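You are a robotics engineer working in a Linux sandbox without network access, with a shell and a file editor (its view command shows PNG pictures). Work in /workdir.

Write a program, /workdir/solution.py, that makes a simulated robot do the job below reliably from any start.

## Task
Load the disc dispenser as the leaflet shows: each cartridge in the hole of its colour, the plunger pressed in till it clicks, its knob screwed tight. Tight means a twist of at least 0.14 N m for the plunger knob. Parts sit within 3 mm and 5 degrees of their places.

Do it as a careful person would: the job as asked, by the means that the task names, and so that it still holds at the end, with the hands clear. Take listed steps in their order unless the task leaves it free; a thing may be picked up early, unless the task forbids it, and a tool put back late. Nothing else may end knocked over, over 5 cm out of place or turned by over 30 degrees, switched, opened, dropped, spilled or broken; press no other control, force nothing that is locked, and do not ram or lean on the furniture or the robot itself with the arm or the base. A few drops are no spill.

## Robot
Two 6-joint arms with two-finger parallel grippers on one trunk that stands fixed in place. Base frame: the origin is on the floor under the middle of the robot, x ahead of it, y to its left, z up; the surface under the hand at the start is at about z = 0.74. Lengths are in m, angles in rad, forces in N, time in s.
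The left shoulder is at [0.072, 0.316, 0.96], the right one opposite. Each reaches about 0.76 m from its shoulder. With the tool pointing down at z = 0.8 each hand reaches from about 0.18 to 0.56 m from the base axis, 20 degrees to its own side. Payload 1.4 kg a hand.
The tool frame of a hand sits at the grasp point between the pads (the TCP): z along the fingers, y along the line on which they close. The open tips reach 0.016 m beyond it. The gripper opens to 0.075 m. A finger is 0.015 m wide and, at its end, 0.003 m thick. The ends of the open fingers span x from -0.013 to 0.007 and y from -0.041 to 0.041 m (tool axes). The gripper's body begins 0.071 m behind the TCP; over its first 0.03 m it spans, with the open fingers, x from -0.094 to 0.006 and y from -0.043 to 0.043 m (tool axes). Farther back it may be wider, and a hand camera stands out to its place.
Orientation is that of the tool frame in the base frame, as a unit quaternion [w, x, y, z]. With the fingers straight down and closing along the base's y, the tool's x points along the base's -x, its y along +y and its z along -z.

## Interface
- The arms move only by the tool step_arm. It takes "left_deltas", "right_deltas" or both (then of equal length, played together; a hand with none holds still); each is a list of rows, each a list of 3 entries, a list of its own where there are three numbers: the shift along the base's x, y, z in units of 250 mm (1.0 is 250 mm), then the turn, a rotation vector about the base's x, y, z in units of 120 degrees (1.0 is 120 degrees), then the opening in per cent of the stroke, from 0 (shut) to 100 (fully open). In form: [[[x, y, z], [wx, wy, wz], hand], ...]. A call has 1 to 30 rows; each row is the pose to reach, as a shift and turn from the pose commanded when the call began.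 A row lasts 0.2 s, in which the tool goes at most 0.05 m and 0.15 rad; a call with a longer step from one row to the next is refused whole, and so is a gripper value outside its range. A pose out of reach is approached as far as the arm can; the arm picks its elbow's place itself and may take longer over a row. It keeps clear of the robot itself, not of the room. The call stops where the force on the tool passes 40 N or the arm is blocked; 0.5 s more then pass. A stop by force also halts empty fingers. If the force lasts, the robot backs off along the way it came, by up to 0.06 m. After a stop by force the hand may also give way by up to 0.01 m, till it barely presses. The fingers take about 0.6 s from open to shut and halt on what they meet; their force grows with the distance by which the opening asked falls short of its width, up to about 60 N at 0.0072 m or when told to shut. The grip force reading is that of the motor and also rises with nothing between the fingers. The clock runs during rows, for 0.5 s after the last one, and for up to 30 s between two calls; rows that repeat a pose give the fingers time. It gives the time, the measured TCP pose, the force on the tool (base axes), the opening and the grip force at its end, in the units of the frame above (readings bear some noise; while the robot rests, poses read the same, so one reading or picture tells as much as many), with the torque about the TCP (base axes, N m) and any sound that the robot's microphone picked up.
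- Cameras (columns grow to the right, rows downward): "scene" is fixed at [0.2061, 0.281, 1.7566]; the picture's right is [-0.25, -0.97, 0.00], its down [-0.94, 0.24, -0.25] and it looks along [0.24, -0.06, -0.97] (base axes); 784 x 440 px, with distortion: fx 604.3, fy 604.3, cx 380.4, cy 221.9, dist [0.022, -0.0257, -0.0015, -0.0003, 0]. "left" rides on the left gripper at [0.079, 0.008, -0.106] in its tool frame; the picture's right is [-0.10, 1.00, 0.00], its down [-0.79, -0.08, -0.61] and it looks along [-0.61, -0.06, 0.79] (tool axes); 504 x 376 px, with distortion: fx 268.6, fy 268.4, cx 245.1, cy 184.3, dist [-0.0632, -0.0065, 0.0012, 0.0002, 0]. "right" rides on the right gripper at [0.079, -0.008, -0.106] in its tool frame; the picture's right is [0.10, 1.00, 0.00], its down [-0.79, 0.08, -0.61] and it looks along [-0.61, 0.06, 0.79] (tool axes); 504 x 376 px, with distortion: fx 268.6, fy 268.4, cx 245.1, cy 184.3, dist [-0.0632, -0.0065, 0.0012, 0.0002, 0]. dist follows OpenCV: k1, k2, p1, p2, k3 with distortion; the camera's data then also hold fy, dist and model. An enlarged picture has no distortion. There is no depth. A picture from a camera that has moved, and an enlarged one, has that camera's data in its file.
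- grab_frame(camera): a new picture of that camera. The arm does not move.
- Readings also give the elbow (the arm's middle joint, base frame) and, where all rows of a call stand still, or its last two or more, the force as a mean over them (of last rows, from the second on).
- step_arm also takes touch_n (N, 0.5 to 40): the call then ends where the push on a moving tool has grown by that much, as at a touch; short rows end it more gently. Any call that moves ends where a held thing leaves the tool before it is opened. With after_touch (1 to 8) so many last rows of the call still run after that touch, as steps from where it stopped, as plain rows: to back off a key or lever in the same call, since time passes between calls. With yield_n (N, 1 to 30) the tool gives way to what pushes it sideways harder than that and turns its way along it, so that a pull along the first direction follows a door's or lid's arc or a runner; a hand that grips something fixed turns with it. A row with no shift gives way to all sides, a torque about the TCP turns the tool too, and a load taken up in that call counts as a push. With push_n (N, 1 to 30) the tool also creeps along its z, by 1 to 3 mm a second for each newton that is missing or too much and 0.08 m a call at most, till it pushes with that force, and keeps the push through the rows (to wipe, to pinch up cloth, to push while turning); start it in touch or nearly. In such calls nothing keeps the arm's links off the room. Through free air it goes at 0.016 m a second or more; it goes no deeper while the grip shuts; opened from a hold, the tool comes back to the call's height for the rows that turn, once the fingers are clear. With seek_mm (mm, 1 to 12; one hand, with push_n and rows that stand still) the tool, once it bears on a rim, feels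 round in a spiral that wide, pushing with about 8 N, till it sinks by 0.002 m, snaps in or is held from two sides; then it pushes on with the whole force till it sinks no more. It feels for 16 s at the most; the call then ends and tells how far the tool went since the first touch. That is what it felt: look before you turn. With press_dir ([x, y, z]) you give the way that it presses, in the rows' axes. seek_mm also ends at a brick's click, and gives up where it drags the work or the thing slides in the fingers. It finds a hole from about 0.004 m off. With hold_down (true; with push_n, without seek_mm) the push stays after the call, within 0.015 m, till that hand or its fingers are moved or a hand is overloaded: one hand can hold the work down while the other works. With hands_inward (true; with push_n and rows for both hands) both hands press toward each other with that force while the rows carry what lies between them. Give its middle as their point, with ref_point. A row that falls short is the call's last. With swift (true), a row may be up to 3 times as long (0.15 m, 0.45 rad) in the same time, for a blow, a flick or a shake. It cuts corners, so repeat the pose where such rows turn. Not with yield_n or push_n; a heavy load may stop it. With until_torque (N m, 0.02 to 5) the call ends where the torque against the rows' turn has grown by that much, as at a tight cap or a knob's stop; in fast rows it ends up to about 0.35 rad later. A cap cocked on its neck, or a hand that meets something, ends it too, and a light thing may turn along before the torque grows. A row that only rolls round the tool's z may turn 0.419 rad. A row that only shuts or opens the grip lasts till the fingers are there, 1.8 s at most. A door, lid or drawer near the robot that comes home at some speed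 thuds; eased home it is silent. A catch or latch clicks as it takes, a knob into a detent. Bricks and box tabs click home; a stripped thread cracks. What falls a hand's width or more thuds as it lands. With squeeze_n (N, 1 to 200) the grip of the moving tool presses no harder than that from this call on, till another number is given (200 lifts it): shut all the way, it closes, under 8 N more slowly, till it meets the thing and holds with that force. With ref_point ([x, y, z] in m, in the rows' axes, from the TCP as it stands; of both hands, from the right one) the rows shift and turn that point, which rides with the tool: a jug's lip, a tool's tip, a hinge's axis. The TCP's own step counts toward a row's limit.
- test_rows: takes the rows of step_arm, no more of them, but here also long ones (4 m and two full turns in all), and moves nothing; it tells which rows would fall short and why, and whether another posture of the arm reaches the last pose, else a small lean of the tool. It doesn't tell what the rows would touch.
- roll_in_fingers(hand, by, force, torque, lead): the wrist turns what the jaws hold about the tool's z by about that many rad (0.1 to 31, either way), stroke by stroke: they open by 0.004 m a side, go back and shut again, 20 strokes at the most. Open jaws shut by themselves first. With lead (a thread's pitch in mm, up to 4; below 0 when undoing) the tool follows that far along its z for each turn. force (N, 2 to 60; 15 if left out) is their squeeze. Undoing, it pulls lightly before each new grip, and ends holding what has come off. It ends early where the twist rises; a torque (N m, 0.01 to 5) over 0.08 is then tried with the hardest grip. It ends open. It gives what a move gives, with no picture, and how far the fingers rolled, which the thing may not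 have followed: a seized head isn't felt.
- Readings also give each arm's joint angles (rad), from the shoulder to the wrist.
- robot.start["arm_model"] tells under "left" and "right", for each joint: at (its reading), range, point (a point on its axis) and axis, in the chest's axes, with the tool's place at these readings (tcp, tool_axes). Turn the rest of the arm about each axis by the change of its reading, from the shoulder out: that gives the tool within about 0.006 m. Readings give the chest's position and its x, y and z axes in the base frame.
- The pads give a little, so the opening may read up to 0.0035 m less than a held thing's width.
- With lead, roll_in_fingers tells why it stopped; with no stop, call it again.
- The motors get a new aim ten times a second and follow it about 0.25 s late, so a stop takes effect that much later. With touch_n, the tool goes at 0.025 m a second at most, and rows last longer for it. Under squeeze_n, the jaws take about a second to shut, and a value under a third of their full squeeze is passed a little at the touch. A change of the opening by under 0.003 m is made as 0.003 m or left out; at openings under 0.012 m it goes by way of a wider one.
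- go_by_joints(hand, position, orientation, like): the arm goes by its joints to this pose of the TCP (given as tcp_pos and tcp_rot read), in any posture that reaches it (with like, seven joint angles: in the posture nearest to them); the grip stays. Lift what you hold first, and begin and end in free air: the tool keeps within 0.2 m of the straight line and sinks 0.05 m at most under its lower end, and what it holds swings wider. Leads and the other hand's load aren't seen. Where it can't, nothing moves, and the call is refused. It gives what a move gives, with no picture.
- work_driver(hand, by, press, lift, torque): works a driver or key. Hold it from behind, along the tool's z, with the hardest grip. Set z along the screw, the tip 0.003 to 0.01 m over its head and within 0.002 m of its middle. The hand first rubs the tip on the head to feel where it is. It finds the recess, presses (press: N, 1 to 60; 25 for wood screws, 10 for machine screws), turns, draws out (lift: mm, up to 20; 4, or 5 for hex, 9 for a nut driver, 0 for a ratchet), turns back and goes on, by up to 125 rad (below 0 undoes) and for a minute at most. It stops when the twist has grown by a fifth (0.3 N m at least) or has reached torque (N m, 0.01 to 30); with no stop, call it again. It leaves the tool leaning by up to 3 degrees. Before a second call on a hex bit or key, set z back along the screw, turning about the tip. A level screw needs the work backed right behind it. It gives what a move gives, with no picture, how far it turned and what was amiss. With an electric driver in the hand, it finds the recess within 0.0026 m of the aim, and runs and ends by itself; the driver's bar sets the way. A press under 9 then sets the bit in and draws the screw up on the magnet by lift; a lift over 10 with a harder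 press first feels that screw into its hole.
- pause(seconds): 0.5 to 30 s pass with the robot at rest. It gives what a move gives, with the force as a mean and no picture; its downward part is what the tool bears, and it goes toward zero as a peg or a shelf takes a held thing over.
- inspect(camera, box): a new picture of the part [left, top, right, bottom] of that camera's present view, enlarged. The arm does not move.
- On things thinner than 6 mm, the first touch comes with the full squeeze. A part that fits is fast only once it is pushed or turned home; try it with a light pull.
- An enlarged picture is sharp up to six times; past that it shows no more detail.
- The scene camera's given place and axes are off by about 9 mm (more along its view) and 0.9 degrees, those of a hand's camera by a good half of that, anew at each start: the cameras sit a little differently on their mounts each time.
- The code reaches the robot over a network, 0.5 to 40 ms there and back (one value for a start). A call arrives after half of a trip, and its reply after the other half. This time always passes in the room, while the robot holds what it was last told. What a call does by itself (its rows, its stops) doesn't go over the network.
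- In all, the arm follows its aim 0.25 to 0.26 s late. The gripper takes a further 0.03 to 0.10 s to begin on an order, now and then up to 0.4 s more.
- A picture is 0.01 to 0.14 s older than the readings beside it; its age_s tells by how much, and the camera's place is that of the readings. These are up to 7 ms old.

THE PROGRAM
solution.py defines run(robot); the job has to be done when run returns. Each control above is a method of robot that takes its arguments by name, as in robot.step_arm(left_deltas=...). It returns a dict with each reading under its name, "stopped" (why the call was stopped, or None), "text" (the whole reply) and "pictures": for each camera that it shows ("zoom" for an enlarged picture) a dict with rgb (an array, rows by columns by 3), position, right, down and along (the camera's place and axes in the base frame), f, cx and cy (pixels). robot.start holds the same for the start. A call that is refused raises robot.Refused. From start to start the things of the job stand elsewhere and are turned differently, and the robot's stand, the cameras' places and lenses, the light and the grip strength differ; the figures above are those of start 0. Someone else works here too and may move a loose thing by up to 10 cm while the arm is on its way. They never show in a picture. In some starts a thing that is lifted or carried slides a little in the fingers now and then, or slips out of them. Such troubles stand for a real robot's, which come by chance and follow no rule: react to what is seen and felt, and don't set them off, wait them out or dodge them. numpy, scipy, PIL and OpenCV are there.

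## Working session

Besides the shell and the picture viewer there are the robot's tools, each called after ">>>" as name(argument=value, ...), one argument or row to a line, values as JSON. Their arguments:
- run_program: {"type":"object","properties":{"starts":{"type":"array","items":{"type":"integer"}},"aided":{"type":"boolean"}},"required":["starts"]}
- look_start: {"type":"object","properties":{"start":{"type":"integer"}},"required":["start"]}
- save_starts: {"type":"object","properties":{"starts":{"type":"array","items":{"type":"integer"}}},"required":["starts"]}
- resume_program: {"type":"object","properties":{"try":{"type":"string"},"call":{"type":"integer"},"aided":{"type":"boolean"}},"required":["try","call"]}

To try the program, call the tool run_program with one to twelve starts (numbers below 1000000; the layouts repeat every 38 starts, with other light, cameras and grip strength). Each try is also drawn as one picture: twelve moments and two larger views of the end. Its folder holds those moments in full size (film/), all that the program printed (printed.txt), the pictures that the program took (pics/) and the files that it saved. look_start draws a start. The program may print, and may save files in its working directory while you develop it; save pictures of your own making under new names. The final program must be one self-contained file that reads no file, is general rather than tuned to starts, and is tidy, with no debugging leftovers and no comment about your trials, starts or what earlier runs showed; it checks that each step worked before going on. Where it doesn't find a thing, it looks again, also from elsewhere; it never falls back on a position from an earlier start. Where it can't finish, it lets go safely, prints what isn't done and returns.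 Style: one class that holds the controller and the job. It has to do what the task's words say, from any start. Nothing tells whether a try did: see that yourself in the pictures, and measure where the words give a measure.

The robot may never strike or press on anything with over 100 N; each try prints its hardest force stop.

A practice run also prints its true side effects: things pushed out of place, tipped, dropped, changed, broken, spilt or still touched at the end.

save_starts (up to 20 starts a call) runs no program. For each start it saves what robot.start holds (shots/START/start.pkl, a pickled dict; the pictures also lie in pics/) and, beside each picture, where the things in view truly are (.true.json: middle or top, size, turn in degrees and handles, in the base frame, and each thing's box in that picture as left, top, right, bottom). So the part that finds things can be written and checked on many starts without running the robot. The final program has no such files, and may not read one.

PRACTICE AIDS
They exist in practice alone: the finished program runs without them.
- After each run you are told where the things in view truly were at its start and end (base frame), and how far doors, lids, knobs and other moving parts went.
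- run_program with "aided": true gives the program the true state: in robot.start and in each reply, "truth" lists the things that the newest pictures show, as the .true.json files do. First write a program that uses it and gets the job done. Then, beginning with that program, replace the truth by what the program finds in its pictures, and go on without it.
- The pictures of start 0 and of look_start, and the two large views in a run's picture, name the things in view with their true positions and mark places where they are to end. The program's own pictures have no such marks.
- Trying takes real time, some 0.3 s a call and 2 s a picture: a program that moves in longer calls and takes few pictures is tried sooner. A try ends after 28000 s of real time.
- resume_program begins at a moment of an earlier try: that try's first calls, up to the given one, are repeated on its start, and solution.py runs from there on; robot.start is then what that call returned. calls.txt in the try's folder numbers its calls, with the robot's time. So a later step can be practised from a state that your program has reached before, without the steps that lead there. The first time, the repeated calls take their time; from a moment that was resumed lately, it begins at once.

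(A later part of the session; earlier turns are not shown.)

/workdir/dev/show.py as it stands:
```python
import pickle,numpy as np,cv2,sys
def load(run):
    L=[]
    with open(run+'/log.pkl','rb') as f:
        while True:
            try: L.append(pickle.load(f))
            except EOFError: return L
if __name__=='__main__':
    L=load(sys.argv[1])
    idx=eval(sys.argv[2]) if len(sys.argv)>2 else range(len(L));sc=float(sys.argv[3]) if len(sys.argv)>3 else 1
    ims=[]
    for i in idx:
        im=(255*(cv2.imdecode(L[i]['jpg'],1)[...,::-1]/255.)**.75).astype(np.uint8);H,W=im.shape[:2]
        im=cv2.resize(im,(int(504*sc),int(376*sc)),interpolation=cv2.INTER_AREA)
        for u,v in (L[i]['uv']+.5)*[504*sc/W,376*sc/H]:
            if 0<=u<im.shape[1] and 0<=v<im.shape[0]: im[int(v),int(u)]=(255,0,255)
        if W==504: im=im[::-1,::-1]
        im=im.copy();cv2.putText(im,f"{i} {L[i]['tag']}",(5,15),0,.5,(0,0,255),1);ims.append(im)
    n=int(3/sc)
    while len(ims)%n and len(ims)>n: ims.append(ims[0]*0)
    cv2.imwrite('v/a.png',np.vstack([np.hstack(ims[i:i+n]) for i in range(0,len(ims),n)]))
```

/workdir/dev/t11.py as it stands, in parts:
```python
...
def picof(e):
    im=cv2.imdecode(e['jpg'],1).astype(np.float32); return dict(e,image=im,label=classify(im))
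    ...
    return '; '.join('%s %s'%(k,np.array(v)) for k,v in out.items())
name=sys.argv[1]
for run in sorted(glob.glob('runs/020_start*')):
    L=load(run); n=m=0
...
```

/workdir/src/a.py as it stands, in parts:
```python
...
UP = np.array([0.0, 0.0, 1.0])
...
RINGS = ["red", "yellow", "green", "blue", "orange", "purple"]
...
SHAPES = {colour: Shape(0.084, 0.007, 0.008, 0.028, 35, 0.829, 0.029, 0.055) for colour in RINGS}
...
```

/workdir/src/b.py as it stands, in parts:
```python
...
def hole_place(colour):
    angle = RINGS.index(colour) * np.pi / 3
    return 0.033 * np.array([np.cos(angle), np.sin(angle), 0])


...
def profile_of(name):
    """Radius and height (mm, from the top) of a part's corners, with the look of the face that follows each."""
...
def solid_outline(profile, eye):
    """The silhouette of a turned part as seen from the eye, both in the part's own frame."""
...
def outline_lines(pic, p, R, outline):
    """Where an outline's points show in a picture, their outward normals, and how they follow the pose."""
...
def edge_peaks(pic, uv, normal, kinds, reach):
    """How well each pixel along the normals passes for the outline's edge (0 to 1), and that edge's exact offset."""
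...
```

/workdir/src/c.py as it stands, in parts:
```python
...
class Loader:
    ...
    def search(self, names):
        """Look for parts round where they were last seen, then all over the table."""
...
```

```bash
cd /workdir; python3 - <<'E'
import sys; sys.path.insert(0,'dev')
from show import load
import numpy as np
np.set_printoptions(precision=4,suppress=True,linewidth=200)
for run,a,b in (('runs/020_start29',414,428),('runs/020_start12',262,274),('runs/020_start18',342,349)):
    L=load(run)
    for i in range(a,b):
        e=L[i]
        if 'pose' in e: print(i,e['tag'],e['pose'][0],'tool',e['tool'][0],e['width'])
E
python3 dev/show.py runs/020_start29 "[415,416,417,418,419,420,421,422,424,433,439,502]" 0.75
```

```text
414 knob 0.77 t575 [ 0.4476 -0.282   0.7704] tool [ 0.3467 -0.2872  0.9405] 0.0566
415 knob 0.66 t580 [ 0.4479 -0.2791  0.7713] tool [ 0.4418 -0.2832  0.7814] 0.0566
416 knob 0.54 t582 [ 0.448  -0.2791  0.7713] tool [ 0.4427 -0.2805  0.7558] 0.0566
417 knob 0.54 t584 [ 0.4479 -0.2793  0.7718] tool [ 0.4443 -0.2789  0.7572] 0.0566
418 knob 0.49 t586 [ 0.4477 -0.28    0.7716] tool [ 0.44   -0.2797  0.7558] 0.0566
419 knob 0.43 t588 [ 0.4478 -0.279   0.7715] tool [ 0.4402 -0.2797  0.756 ] 0.0386
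420 knob 0.46 t588 [ 0.4569 -0.2788  0.7673] tool [ 0.4402 -0.2797  0.756 ] 0.0386
421 knob 0.50 t590 [ 0.4504 -0.2786  0.8171] tool [ 0.4425 -0.2793  0.8014] 0.0386
422 knob 0.57 t590 [ 0.457  -0.278   0.8142] tool [ 0.4425 -0.2793  0.8014] 0.0386
423 knob 0.50 t592 [ 0.4567 -0.2788  0.936 ] tool [ 0.4424 -0.28    0.923 ] 0.0386
424 knob 0.62 t592 [ 0.4538 -0.2791  0.9373] tool [ 0.4424 -0.28    0.923 ] 0.0386
425 knob 0.51 t596 [ 0.5484 -0.0238  0.9347] tool [ 0.5383 -0.0301  0.9208] 0.0386
426 knob 0.53 t596 [ 0.5507 -0.0224  0.9334] tool [ 0.5383 -0.0301  0.9208] 0.0386
427 body 0.83 t596 [ 0.5769 -0.0155  0.8262] tool [ 0.5383 -0.0301  0.9208] 0.0386
262 knob 0.97 t386 [0.6349 0.0854 0.7736] tool [0.575  0.1978 0.9426] 0.0558
263 knob 0.64 t393 [0.6351 0.0864 0.7734] tool [0.6324 0.0901 0.7916] 0.0558
264 knob 0.42 t395 [0.6384 0.0823 0.7726] tool [0.6312 0.0913 0.7627] 0.0558
265 knob 0.46 t397 [0.6366 0.0823 0.7723] tool [0.6394 0.0878 0.7674] 0.0558
266 knob 0.43 t398 [0.6374 0.0805 0.7731] tool [0.6339 0.0879 0.7584] 0.0557
267 knob 0.41 t400 [0.6375 0.0803 0.7736] tool [0.6337 0.088  0.7589] 0.039
268 knob 0.43 t400 [0.6402 0.0757 0.7716] tool [0.6337 0.088  0.7589] 0.039
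269 knob 0.38 t403 [0.6345 0.0814 0.8076] tool [0.6307 0.0888 0.7929] 0.039
270 knob 0.36 t403 [0.6343 0.0817 0.8077] tool [0.6307 0.0888 0.7929] 0.039
271 knob 0.33 t406 [0.6195 0.0864 0.9255] tool [0.6152 0.094  0.9111] 0.039
272 knob 0.31 t406 [0.6192 0.087  0.9254] tool [0.6152 0.094  0.9111] 0.039
273 knob 0.32 t406 [0.6218 0.0811 0.9234] tool [0.6152 0.094  0.9111] 0.039
342 plunger 0.32 t378 [ 0.5694 -0.0578  0.8579] tool [ 0.562  -0.0534  0.8326] 0.0188
343 plunger 0.41 t378 [ 0.558  -0.0506  0.8636] tool [ 0.562  -0.0534  0.8326] 0.0188
344 plunger 0.37 t381 [ 0.5568 -0.0485  0.9024] tool [ 0.5607 -0.051   0.8711] 0.0188
345 plunger 0.37 t381 [ 0.5561 -0.048   0.9025] tool [ 0.5607 -0.051   0.8711] 0.0188
346 plunger 0.50 t384 [ 0.5552 -0.0475  0.9959] tool [ 0.5599 -0.0494  0.9645] 0.0185
347 plunger 0.78 t384 [ 0.5502 -0.0446  0.9963] tool [ 0.5599 -0.0494  0.9645] 0.0185
348 plunger 0.69 t388 [0.4267 0.1435 0.9974] tool [0.4375 0.1404 0.9657] 0.0185
```

View /workdir/v/a.png

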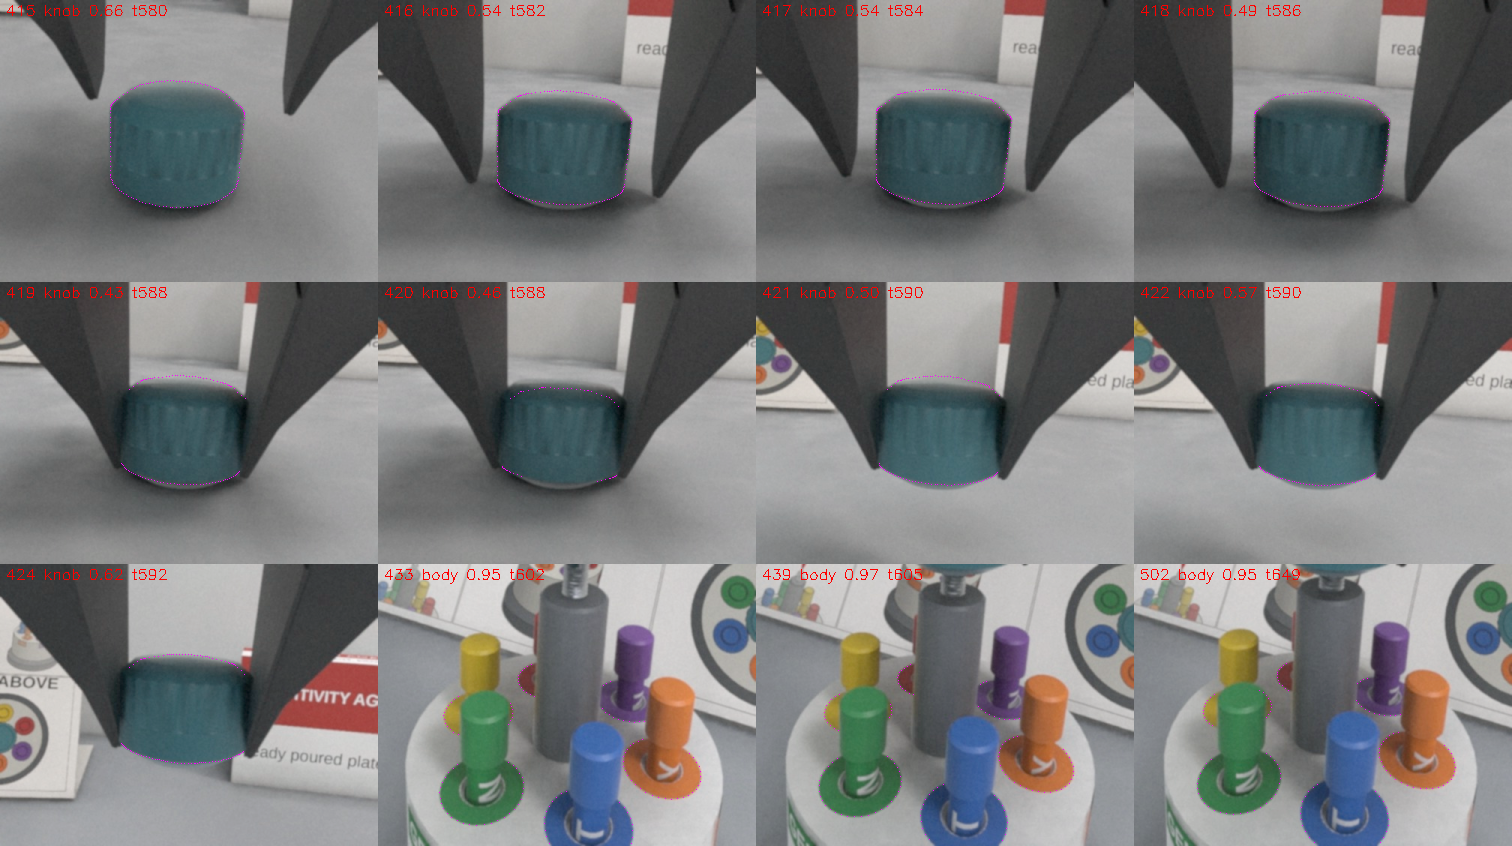

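```bash
cd /workdir; python3 - <<'E'
import sys; sys.path.insert(0,'dev')
from show import load
import numpy as np
np.set_printoptions(precision=4,suppress=True,linewidth=200)
for run,a,b in (('runs/020_start29',234,262),):
    L=load(run)
    for i in range(a,b):
        e=L[i]
        if 'pose' in e: print(i,e['tag'],e['pose'][0],'tool',e['tool'][0],e['width'])
E
python3 dev/show.py runs/020_start29 "[236,237,239,240,241,243,245,246,256,257,258,259]" 0.75
```

```text
234 body 0.90 t367 [ 0.5655 -0.019   0.8252] tool [ 0.5411 -0.0402  0.8472] 0.0127
235 body 0.98 t371 [ 0.5654 -0.019   0.8265] tool [ 0.5421 -0.0408  0.8817] 0.0246
236 blue 0.81 t371 [ 0.5426 -0.0428  0.8552] tool [ 0.5421 -0.0408  0.8817] 0.0246
237 plunger 0.28 t376 [ 0.458  -0.1455  0.8572] tool [ 0.4095 -0.0923  0.9412] 0.0357
239 plunger 0.69 t386 [ 0.4539 -0.1253  0.859 ] tool [ 0.3295 -0.172   0.9503] 0.075
240 plunger 0.27 t389 [ 0.475  -0.1197  0.8576] tool [ 0.4173 -0.1406  0.936 ] 0.036
241 plunger 0.14 t389 [ 0.461  -0.1128  0.8597] tool [ 0.4173 -0.1406  0.936 ] 0.036
243 plunger 0.35 t392 [ 0.4424 -0.1293  0.8597] tool [ 0.3418 -0.1698  0.9492] 0.075
244 plunger 0.73 t392 [ 0.4562 -0.1239  0.8575] tool [ 0.3418 -0.1698  0.9492] 0.075
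245 plunger 0.23 t395 [ 0.479  -0.1149  0.8578] tool [ 0.4188 -0.1417  0.9374] 0.036
246 plunger 0.15 t395 [ 0.4782 -0.1046  0.8581] tool [ 0.4188 -0.1417  0.9374] 0.036
248 plunger 0.65 t399 [ 0.4544 -0.1256  0.8592] tool [ 0.3446 -0.1684  0.9518] 0.075
249 plunger 0.23 t401 [ 0.4776 -0.1179  0.859 ] tool [ 0.4176 -0.1406  0.9385] 0.036
250 plunger 0.15 t401 [ 0.4768 -0.1041  0.8591] tool [ 0.4176 -0.1406  0.9385] 0.036
252 plunger 0.70 t405 [ 0.4556 -0.1247  0.8573] tool [ 0.3407 -0.1711  0.9462] 0.075
253 plunger 0.23 t408 [ 0.4775 -0.1174  0.858 ] tool [ 0.419  -0.1424  0.9408] 0.036
254 plunger 0.13 t408 [ 0.4815 -0.1019  0.8572] tool [ 0.419  -0.1424  0.9408] 0.036
256 plunger 0.67 t411 [ 0.4533 -0.1258  0.859 ] tool [ 0.3418 -0.1695  0.9495] 0.075
257 plunger 0.32 t414 [ 0.4731 -0.1193  0.857 ] tool [ 0.4176 -0.1407  0.9395] 0.036
258 plunger 0.36 t418 [ 0.4711 -0.1196  0.8547] tool [ 0.4684 -0.121   0.8652] 0.036
259 plunger 0.40 t420 [ 0.4721 -0.1191  0.8585] tool [ 0.4671 -0.1212  0.8337] 0.036
260 plunger 0.38 t422 [ 0.4709 -0.1197  0.8587] tool [ 0.468  -0.1208  0.8361] 0.036
261 plunger 0.41 t424 [ 0.4714 -0.1193  0.8587] tool [ 0.4663 -0.1216  0.8354] 0.036
```

View /workdir/v/a.png

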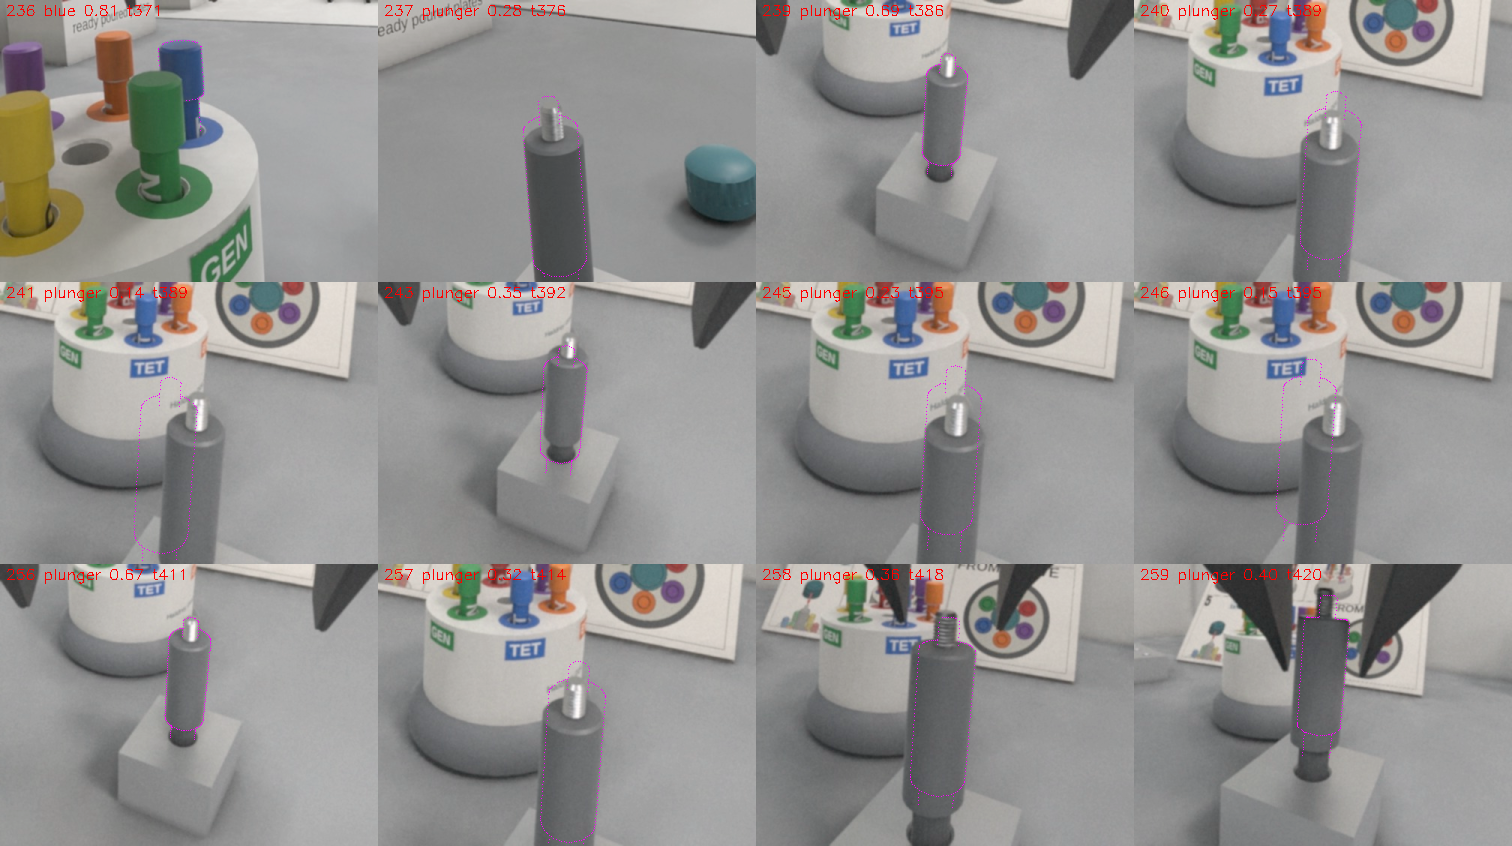

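```bash
cd /workdir; cat > dev/t12.py <<'E'
exec(open('dev/t11.py').read().split('name=sys.argv')[0])
from collections import defaultdict
A=defaultdict(list);B=defaultdict(list)
def sec(pic,p,R,name,A):
    parts=solid_outline(profile_of(name),R.T@(pic['p']-p)); sides=defaultdict(list)
    for part,kind in parts:
        if len(part)<3: continue
        uv,n,J,k=outline_lines(pic,p,R,lambda eye:[(part,kind)])
        if len(uv)<3: continue
        s,off=edge_peaks(pic,uv,n,k,7); j=s.argmax(1); o=off[np.arange(len(uv)),j]; good=s.max(1)>.5
        if good.sum()<3: continue
        rng=np.linalg.norm(p+R@part[:,:3].mean(0)-pic['p']); v=np.median(o[good])*rng/pic['f']*1000
        key='r%.1f z%.0f'%(np.hypot(part[0,0],part[0,1])*1000,part[:,2].mean()*1000)
        if np.ptp(part[:,2])<1e-6: A['arc '+key].append(v)
        else: sides['side '+key].append(v)
    for k,v in sides.items():
        if len(v)==2: A[k].append(np.mean(v))
for run in sorted(glob.glob('runs/020_start*')):
    L=load(run); seen=set(); A1=defaultdict(list)
    for i,e in enumerate(L):
        name=e['name']
        if name in RINGS and e['held'] is None and i and L[i-1]['name']=='body' and L[i-1]['q']>.5:
            bp,bR=L[i-1]['pose']; p=bp+bR@(UP*SHAPES[name].seat+hole_place(name))
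            if np.linalg.norm((e['pose'][0]-p)[:2])<0.004: sec(picof(e),p,bR,name,A); sec(picof(e),p,bR,name,A1)
        if name in RINGS and e['held'] is not None and e['pose'][0][2]>.955 and e['q']>.6 and name not in seen:
            seen.add(name); sec(picof(e),*e['pose'],name,B)
    print(run,{k:round(float(np.median(v)),2) for k,v in A1.items() if k.startswith('side')})
for T in A,B:
    print()
    for k,v in T.items(): print(k,len(v),np.percentile(v,[25,50,75]))
E
python3 dev/t12.py
```

```text
runs/020_start0 {}
runs/020_start1 {'side r7.0 z-8': -0.1, 'side r5.2 z-34': -0.12, 'side r5.0 z-67': 0.39, 'side r5.2 z-33': -0.03}
runs/020_start12 {'side r7.0 z-8': -0.17, 'side r5.2 z-34': -0.15, 'side r5.0 z-67': -0.16, 'side r5.2 z-35': -0.66}
runs/020_start18 {'side r7.0 z-8': -0.16, 'side r5.2 z-35': -0.17, 'side r5.0 z-67': -0.55}
runs/020_start2 {'side r7.0 z-8': -0.11, 'side r5.2 z-35': -0.5, 'side r5.0 z-67': -0.12}
runs/020_start29 {'side r7.0 z-8': -0.15, 'side r5.2 z-34': -0.17, 'side r5.0 z-67': 0.26, 'side r5.2 z-33': -0.28}
runs/020_start33 {'side r7.0 z-8': -0.11, 'side r5.0 z-67': -0.4, 'side r5.2 z-35': -0.62}
runs/020_start4 {'side r7.0 z-8': -0.09, 'side r5.2 z-35': -0.43, 'side r5.0 z-67': -0.19, 'side r5.2 z-36': -0.65}

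arc r6.0 z0 41 [-0.31 -0.18 -0.08]
arc r7.0 z-16 40 [-0.12 -0.07  0.01]
side r7.0 z-8 42 [-0.17 -0.13 -0.09]
side r5.2 z-34 9 [-0.18 -0.17 -0.13]
side r5.0 z-67 37 [-0.55 -0.13  0.38]
arc r7.0 z-1 38 [-0.32 -0.25 -0.18]
arc r5.2 z-51 4 [-0.66 -0.32  0.06]
side r5.2 z-33 2 [-0.22 -0.16 -0.09]
arc r5.0 z-83 21 [-0.61  0.25  0.94]
side r5.2 z-35 16 [-0.65 -0.44 -0.21]
arc r5.1 z-51 1 [0.45 0.45 0.45]
side r5.2 z-36 1 [-0.65 -0.65 -0.65]

arc r7.0 z-16 42 [-0.06 -0.    0.04]
arc r5.2 z-51 40 [-0.01 -0.    0.03]
arc r5.0 z-83 43 [-2.1  -0.4  -0.04]
side r7.0 z-8 38 [-0.48 -0.36 -0.28]
side r5.2 z-35 7 [-0.46 -0.42 -0.3 ]
side r5.0 z-67 43 [-1.2  -0.91 -0.66]
arc r5.1 z-51 3 [-0.03 -0.01  0.01]
arc r4.0 z-84 18 [-1.84 -0.09  0.01]
side r5.2 z-33 8 [-0.19 -0.11 -0.08]
arc r6.0 z0 20 [-1.53 -0.21  0.  ]
side r5.2 z-34 22 [-0.32 -0.13 -0.06]
arc r7.0 z-1 11 [-0.75 -0.23 -0.18]
```

```bash
cd /workdir; cat dev/t3.py; time python3 dev/t3.py 2>&1 | tail -45 | cut -c1-220
```

```text
import pickle,json,time
exec(open('solution.py').read())
class Fake:
    def __init__(s,st): s.start=st; s.Refused=Exception
for n in range(38):
    st=pickle.load(open(f'shots/{n}/start.pkl','rb')); T={}
    tj=json.load(open(f'shots/{n}/pics/000_scene.true.json'))
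    for cam in ('scene','left','right'):
        tj=json.load(open(f'shots/{n}/pics/000_{cam}.true.json'))
        for t in (tj if isinstance(tj,list) else tj['things']):
            L=T.setdefault(t['name'],[])
            if t['centre'] not in [u['centre'] for u in L]: L.append(t)
    x=Loader(Fake(st)); x.calibrated=list(SIDE)
    try:
        b=T['dispenser body'][0]
        x.poses['body']=np.r_[b['centre'][:2],TOP],about(2,np.radians(b['yaw']+30))
        assert len(T['disc cartridge'])==6
        for i,c in enumerate(RINGS): x.poses[c]=np.r_[T['disc cartridge'][i]['centre'][:2],.829],np.eye(3); x.stands[c]=[*x.poses[c][0][:2],.028,.74,.777]
        x.poses['plunger']=np.r_[T['dispenser plunger'][0]['centre'][:2],.861],np.eye(3); x.stands['plunger']=[*x.poses['plunger'][0][:2],.028,.74,.777]
        x.poses['knob']=np.r_[T['plunger knob'][0]['centre'][:2],.771],np.eye(3)
    except (KeyError,AssertionError) as e: print(n,'incomplete',e); continue
    out=[]
    for name in ORDER:
        cost,hand,pitch,R=x.plan(name,x.poses[name]); x.hand=hand; x.placed.append(name); out.append('%s%2.0f:%-4.0f'%(hand[0],np.degrees(pitch),cost))
    h,R,a=x.stroke_plan()
    print(n,*out,h,round(a,1),np.degrees(np.arccos(-R[2,2])).round(),x.poses['knob'][0][:2],x.poses['body'][0][:2])
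0 l25:0    l25:0    l20:0    l25:0    l25:0    l25:0    l40:1    r35:1    left 2.6 15.0 [ 0.602 -0.109] [0.419 0.122]
1 l55:2    l45:1    l45:1    r50:3    r60:3    r45:1    r40:1    r35:1    right 1.6 40.0 [ 0.561 -0.188] [ 0.567 -0.06 ]
2 l30:0    l25:0    l25:0    l25:0    l30:0    l30:0    r30:1    r25:1    left 2.5 25.0 [ 0.52  -0.341] [0.453 0.01 ]
3 l25:0    l30:0    l30:0    l25:0    l25:0    l25:0    r30:1    r20:1    right 2.5 15.0 [ 0.429 -0.221] [ 0.436 -0.008]
4 l35:0    l30:0    l30:0    l25:0    l30:0    l30:1    r45:1    r20:1    right 2.6 20.0 [ 0.54  -0.188] [ 0.448 -0.018]
5 l25:0    l25:0    l25:0    l25:0    l25:0    l25:0    l40:1    r25:1    left 2.6 15.0 [ 0.483 -0.244] [0.421 0.041]
6 l35:0    l35:0    l30:0    l25:0    l25:0    l35:0    r40:1    r20:1    right 2.6 15.0 [ 0.446 -0.173] [ 0.45  -0.039]
7 l35:0    l30:0    l25:0    l25:0    l25:0    l30:0    r40:1    r35:1    left 2.3 25.0 [ 0.496 -0.272] [0.484 0.044]
8 l40:1    l50:2    r55:2    r50:2    l50:2    l45:1    r35:1    r30:1    right 1.9 35.0 [ 0.316 -0.124] [ 0.539 -0.075]
9 l25:0    l35:0    l35:1    l35:0    l30:0    l25:0    r30:1    l25:1    right 2.6 15.0 [0.559 0.081] [ 0.406 -0.077]
10 l35:0    l30:0    l35:0    l30:0    l40:1    l30:0    r25:1    r20:1    right 2.6 15.0 [ 0.433 -0.291] [ 0.377 -0.081]
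11 l25:0    l25:0    l25:0    l25:0    l25:0    l25:0    l50:2    r30:1    left 2.6 15.0 [ 0.592 -0.122] [0.439 0.047]
12 l45:1    l40:1    l30:0    l30:0    l35:0    l40:1    r35:1    l40:3    left 1.6 35.0 [0.637 0.086] [ 0.511 -0.01 ]
13 l40:1    l40:1    l35:0    l30:0    l30:0    l35:0    r30:1    r35:1    right 2.6 15.0 [ 0.567 -0.046] [ 0.419 -0.104]
14 r30:1    r35:0    r35:0    r30:0    r40:1    r25:0    r25:0    l45:3    right 2.6 15.0 [0.579 0.015] [ 0.49  -0.118]
15 l30:0    l25:0    l25:0    l35:0    l35:1    l35:1    l35:0    l45:3    left 2.1 35.0 [ 0.434 -0.211] [0.542 0.101]
16 l35:0    l35:0    l25:0    l25:0    l30:0    l35:1    l30:0    l40:1    left 2.2 35.0 [ 0.478 -0.151] [0.554 0.155]
17 l30:0    l35:1    l40:2    l45:1    l40:1    l35:0    r40:1    r25:1    right 2.5 25.0 [ 0.582 -0.31 ] [ 0.485 -0.061]
18 l25:0    l30:0    l35:0    l40:1    l40:1    l30:0    l50:1    r50:8    left 2.0 35.0 [ 0.685 -0.105] [0.548 0.102]
19 l30:0    l30:0    l35:0    l40:1    l35:0    l30:0    l35:0    r30:1    right 2.0 35.0 [ 0.483 -0.334] [0.49  0.001]
20 r25:1    r30:0    r25:0    r30:0    r35:0    r35:1    r30:0    r25:1    right 2.2 30.0 [ 0.528 -0.222] [ 0.565 -0.348]
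21 l25:0    l25:0    l25:0    l25:0    l25:0    l20:0    r25:1    r20:1    right 2.6 15.0 [ 0.348 -0.275] [0.384 0.031]
22 l35:0    l30:0    l35:1    l35:0    l30:0    l30:0    r30:1    r25:1    right 2.6 15.0 [ 0.588 -0.137] [ 0.422 -0.075]
23 l35:0    l30:0    l35:1    r35:1    l45:1    r30:1    r25:0    r30:2    right 2.6 15.0 [ 0.547 -0.059] [ 0.427 -0.118]
24 l30:0    l25:0    l25:0    l30:0    l35:0    l35:1    r40:1    r35:1    left 2.2 35.0 [ 0.608 -0.263] [0.505 0.04 ]
25 l30:0    l35:1    l35:0    l30:0    l25:0    l25:0    r50:2    l30:1    left 2.2 35.0 [ 0.492 -0.055] [0.533 0.098]
26 l45:1    l50:2    r55:3    r50:1    l45:1    l40:1    r35:1    r30:1    right 1.9 35.0 [ 0.358 -0.127] [ 0.537 -0.065]
27 l45:1    r35:1    r35:1    r30:0    l35:1    l40:1    r35:1    r30:1    right 1.7 35.0 [ 0.595 -0.314] [ 0.523 -0.02 ]
28 l40:1    l30:0    l35:0    l40:2    l45:1    l40:1    r30:1    r30:1    right 2.6 15.0 [ 0.598 -0.148] [ 0.408 -0.127]
29 l40:1    l45:1    l50:2    l60:4    l55:2    l55:3    l50:1    r40:2    right 1.4 45.0 [ 0.451 -0.281] [ 0.577 -0.018]
30 l40:1    l45:2    l40:1    l35:0    l30:0    l35:0    l40:1    r50:10   left 1.7 40.0 [ 0.605 -0.277] [0.574 0.092]
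31 l25:0    l30:0    l30:0    l30:0    l35:0    l25:0    r50:2    l40:2    left 2.6 25.0 [0.627 0.101] [ 0.423 -0.019]
32 l40:1    l30:0    l40:1    l30:0    l35:0    l30:0    r25:1    r20:1    right 2.5 15.0 [ 0.447 -0.334] [0.388 0.045]
33 l30:0    l30:0    l25:0    l25:0    l25:0    l25:0    r25:1    r30:1    right 2.6 20.0 [ 0.612 -0.255] [0.431 0.005]
34 l25:0    l25:0    l25:0    l20:0    l25:0    l25:0    r25:1    r20:1    right 2.6 15.0 [ 0.527 -0.057] [ 0.358 -0.014]
35 l30:0    l25:0    l25:0    l30:0    l35:0    l35:1    r35:1    r20:1    right 2.6 15.0 [ 0.441 -0.178] [ 0.43  -0.062]
36 l30:0    l30:0    l35:0    l45:1    l40:1    l30:0    r30:1    r25:1    right 2.4 35.0 [ 0.373 -0.041] [ 0.483 -0.023]
37 l35:0    l25:0    l30:0    l30:0    l35:1    l35:1    r40:1    r25:1    right 2.3 30.0 [ 0.465 -0.302] [ 0.476 -0.02 ]
real	0m44.806s
user	0m44.856s
sys	0m0.083s
```

```bash
cd /workdir; for s in 1 2 4 12 18 29 33; do echo == $s; grep -v REPLY runs/020_start$s/say.txt | sed -n '1,/strokes/p' | grep "gripped" | cut -c15-45 | tr '\n' ' '; echo; tail -1 runs/020_start$s/say.txt | cut -c1-300; done; awk '/^## 50[0-9] /,/^## 5[3-9][0-9] /' runs/020_start29/texts.txt | head -0; python3 - <<'E'
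import re,numpy as np
t=open('/workdir/runs/020_start29/texts.txt').read().split('## ')[1:]
for b in t:
    c=float(re.search(r'clock: ([\d.]+)',b)[1])
    if 574<c<590:
        print(b.split('\n')[0],c,*[re.search(k+r': (.*)',b)[1] for k in ('right_tcp_pos','right_joint angles','right_wrist_force','right_moment')])
E
```

```text
== 1
 [0.9 0.7 5.4] 0.0128  [-0.7  0.5  0.5] 0.0128  [-0.7 -1.5 -0.7] 0.0128  [-0.8  0.   0.5] 0.0128  [0.4 1.4 7.1] 0.0128  [-0.1  0.1  2.1] 0.0128  [ 2.2  0.1 -0.4] 0.0206  [-1.3 -0.3  0.7] 0.0384 
1047 end real 1181 cpu 44 {'left': (array([-1.,  1., -7.,  1., -0.,  2.]), array([ 4., 23., 16., 19., 12.,  8.])), 'right': (array([ -2., -11.,   2., -24.,   1., -29.]), array([ 7., 28., 31., 27., 27., 13.]))}
== 2
 [ 0.2 -0.8  1.5] 0.0128  [-0.2 -0.5  0.1] 0.0128  [-0.  -0.   0.4] 0.0128  [1.2 0.2 1.5] 0.0128  [0.4 0.6 0.8] 0.0128  [-1.   0.8 -0.8] 0.0128  [-0.6  1.7  0.2] 0.0204  [ 0.8 -0.5  1.7] 0.0386 
1012 end real 1109 cpu 44 {'left': (array([  1., -18.,  20., -27.,  -2., -26.]), array([ 9., 24., 11., 10.,  9., 23.])), 'right': (array([ 0.,  1., -2., -1., -1., -1.]), array([ 6., 24., 16., 13., 11.,  8.]))}
== 4
 [-1.1 -1.9  0.1] 0.0129  [ 1.4 -0.7  1.7] 0.0127  [-0.5  1.3  1.5] 0.0127  [-0.9  1.2 -1.7] 0.0127  [1.5 0.4 2.8] 0.0129  [-1.5 -1.4  1. ] 0.0127  [-0.4  0.2 -1.1] 0.0201  [-2.2 -0.4  0.9] 0.0382 
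1054 end real 1245 cpu 52 {'left': (array([ 1.,  0., -5., -2., -1., -4.]), array([ 6., 21., 18., 14., 10.,  9.])), 'right': (array([ -1., -16.,  20., -23.,   1., -25.]), array([ 6., 24.,  9., 14., 14., 20.]))}
== 12
 [-0.4 -1.9  1.1] 0.0127  [ 1.1 -1.   0.9] 0.0127  [-0.7 -1.5  1.5] 0.0127  [ 0.2 -0.8  0. ] 0.0128  [ 0.6 -0.4  1.3] 0.0128  [-0.4  0.1  1.6] 0.0128  [0.2 0.5 0.9] 0.0206  [ 1.3 -3.7  4.1] 0.039 
 752 end real 825 cpu 40 {'left': (array([  1., -15.,  16., -24., -14., -19.]), array([ 7., 28., 21., 22., 14., 23.])), 'right': (array([-1., -3., -2., -3.,  1.,  4.]), array([ 8., 25., 13., 16., 11., 11.]))}
== 18
 [ 0.3 -2.  -0.4] 0.0129  [-1.8 -0.8  0.2] 0.0125  [-1.1  0.2 -0.9] 0.0129  [-0.2 -2.   0. ] 0.0129  [-0.7 -2.   0.2] 0.0129  [-1.  -0.8 -0.2] 0.0125  [ 3.8 -1.1  4.5] 0.0188  [-0.2 -0.6 -0.1] 0.0389 
1618 end real 1931 cpu 65 {'left': (array([ -5.,   8., -80.,  44.,  28.,  -3.]), array([ 9., 27., 17., 11., 24.,  7.])), 'right': (array([  1.,  -7.,   8., -21.,  -3.,  -4.]), array([ 6., 26., 13., 21.,  9.,  6.]))}
== 29
 [-1.3  0.9 -0.5] 0.0127  [ 1.7 -1.1  0.8] 0.0127  [ 0.1 -1.2  0.3] 0.0127  [-1.   0.4  0. ] 0.0127  [0.2 0.5 0.9] 0.0129  [-0.2 -2.2 -0. ] 0.0127  [0.9 0.6 2.8] 0.0185  [ 4.3 -0.5  5.5] 0.0386 
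 807 end real 902 cpu 44 {'left': (array([ 1.,  1., -6.,  0., -0.,  0.]), array([ 4., 27., 15., 17., 12., 10.])), 'right': (array([ -0., -22.,   8., -31.,  -4., -26.]), array([ 7., 25., 28., 15., 24., 10.]))}
== 33
 [-1.2  0.1  0.7] 0.0128  [0.  0.1 2.2] 0.0128  [ 0.1 -1.1  0.7] 0.0128  [ 1.  -0.8  0.3] 0.0128  [-0.7 -0.1 -0.1] 0.0128  [ 0.7 -1.1  0.4] 0.0128  [-0.1  0.2  0.9] 0.0206  [-1.2  0.3  0.1] 0.0391 
1008 end real 1075 cpu 43 {'left': (array([ 1.,  1., -5.,  1.,  0., -1.]), array([ 6., 20., 15., 13., 10., 12.])), 'right': (array([  1., -17.,  16., -20.,  -1., -20.]), array([ 5., 28., 16., 24., 11., 28.]))}
573 step_arm {'right_deltas': 21} 575.0 [0.3504, -0.2879, 0.9442] [0.035, -0.403, 0.0, 2.416, 0.401, 1.555, -0.016] [0.6, 1.1, 0.7] [0.03, -0.04, -0.02]
575 step_arm {'right_deltas': 9} 577.4 [0.4445, -0.2834, 0.9031] [0.038, 0.066, 0.0, 2.182, 0.204, 1.559, -0.012] [-2.3, -0.8, -0.5] [0.01, 0.05, 0.03]
576 step_arm {'right_deltas': 11} 580.1 [0.4464, -0.2837, 0.7843] [0.04, 0.396, 0.0, 2.372, -0.318, 1.564, -0.01] [1.3, -0.9, 0.4] [0.01, 0.08, -0.01]
578 step_arm {'right_deltas': 7} 582.1 [0.4467, -0.2806, 0.7584] [0.052, 0.496, 0.0, 2.386, -0.44, 1.578, -0.002] [-1.5, -0.9, 0.4] [-0.03, 0.02, 0.03]
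580 step_arm {'right_deltas': 6} 583.9 [0.4486, -0.2795, 0.7599] [0.056, 0.494, 0.0, 2.388, -0.45, 1.578, -0.002] [1.5, -1.2, -1.5] [-0.03, 0.06, -0.02]
582 step_arm {'right_deltas': 6} 585.7 [0.4445, -0.2807, 0.7586] [0.054, 0.49, 0.0, 2.396, -0.442, 1.578, 0.003] [0.1, -0.1, -2.1] [0.01, -0.01, 0.02]
584 step_arm {'right_deltas': 3, 'squeeze_n': 35} 587.6 [0.4447, -0.2804, 0.7588] [0.054, 0.49, 0.0, 2.396, -0.443, 1.578, 0.003] [-0.1, -0.4, -0.3] [-0.03, -0.05, -0.03]
```

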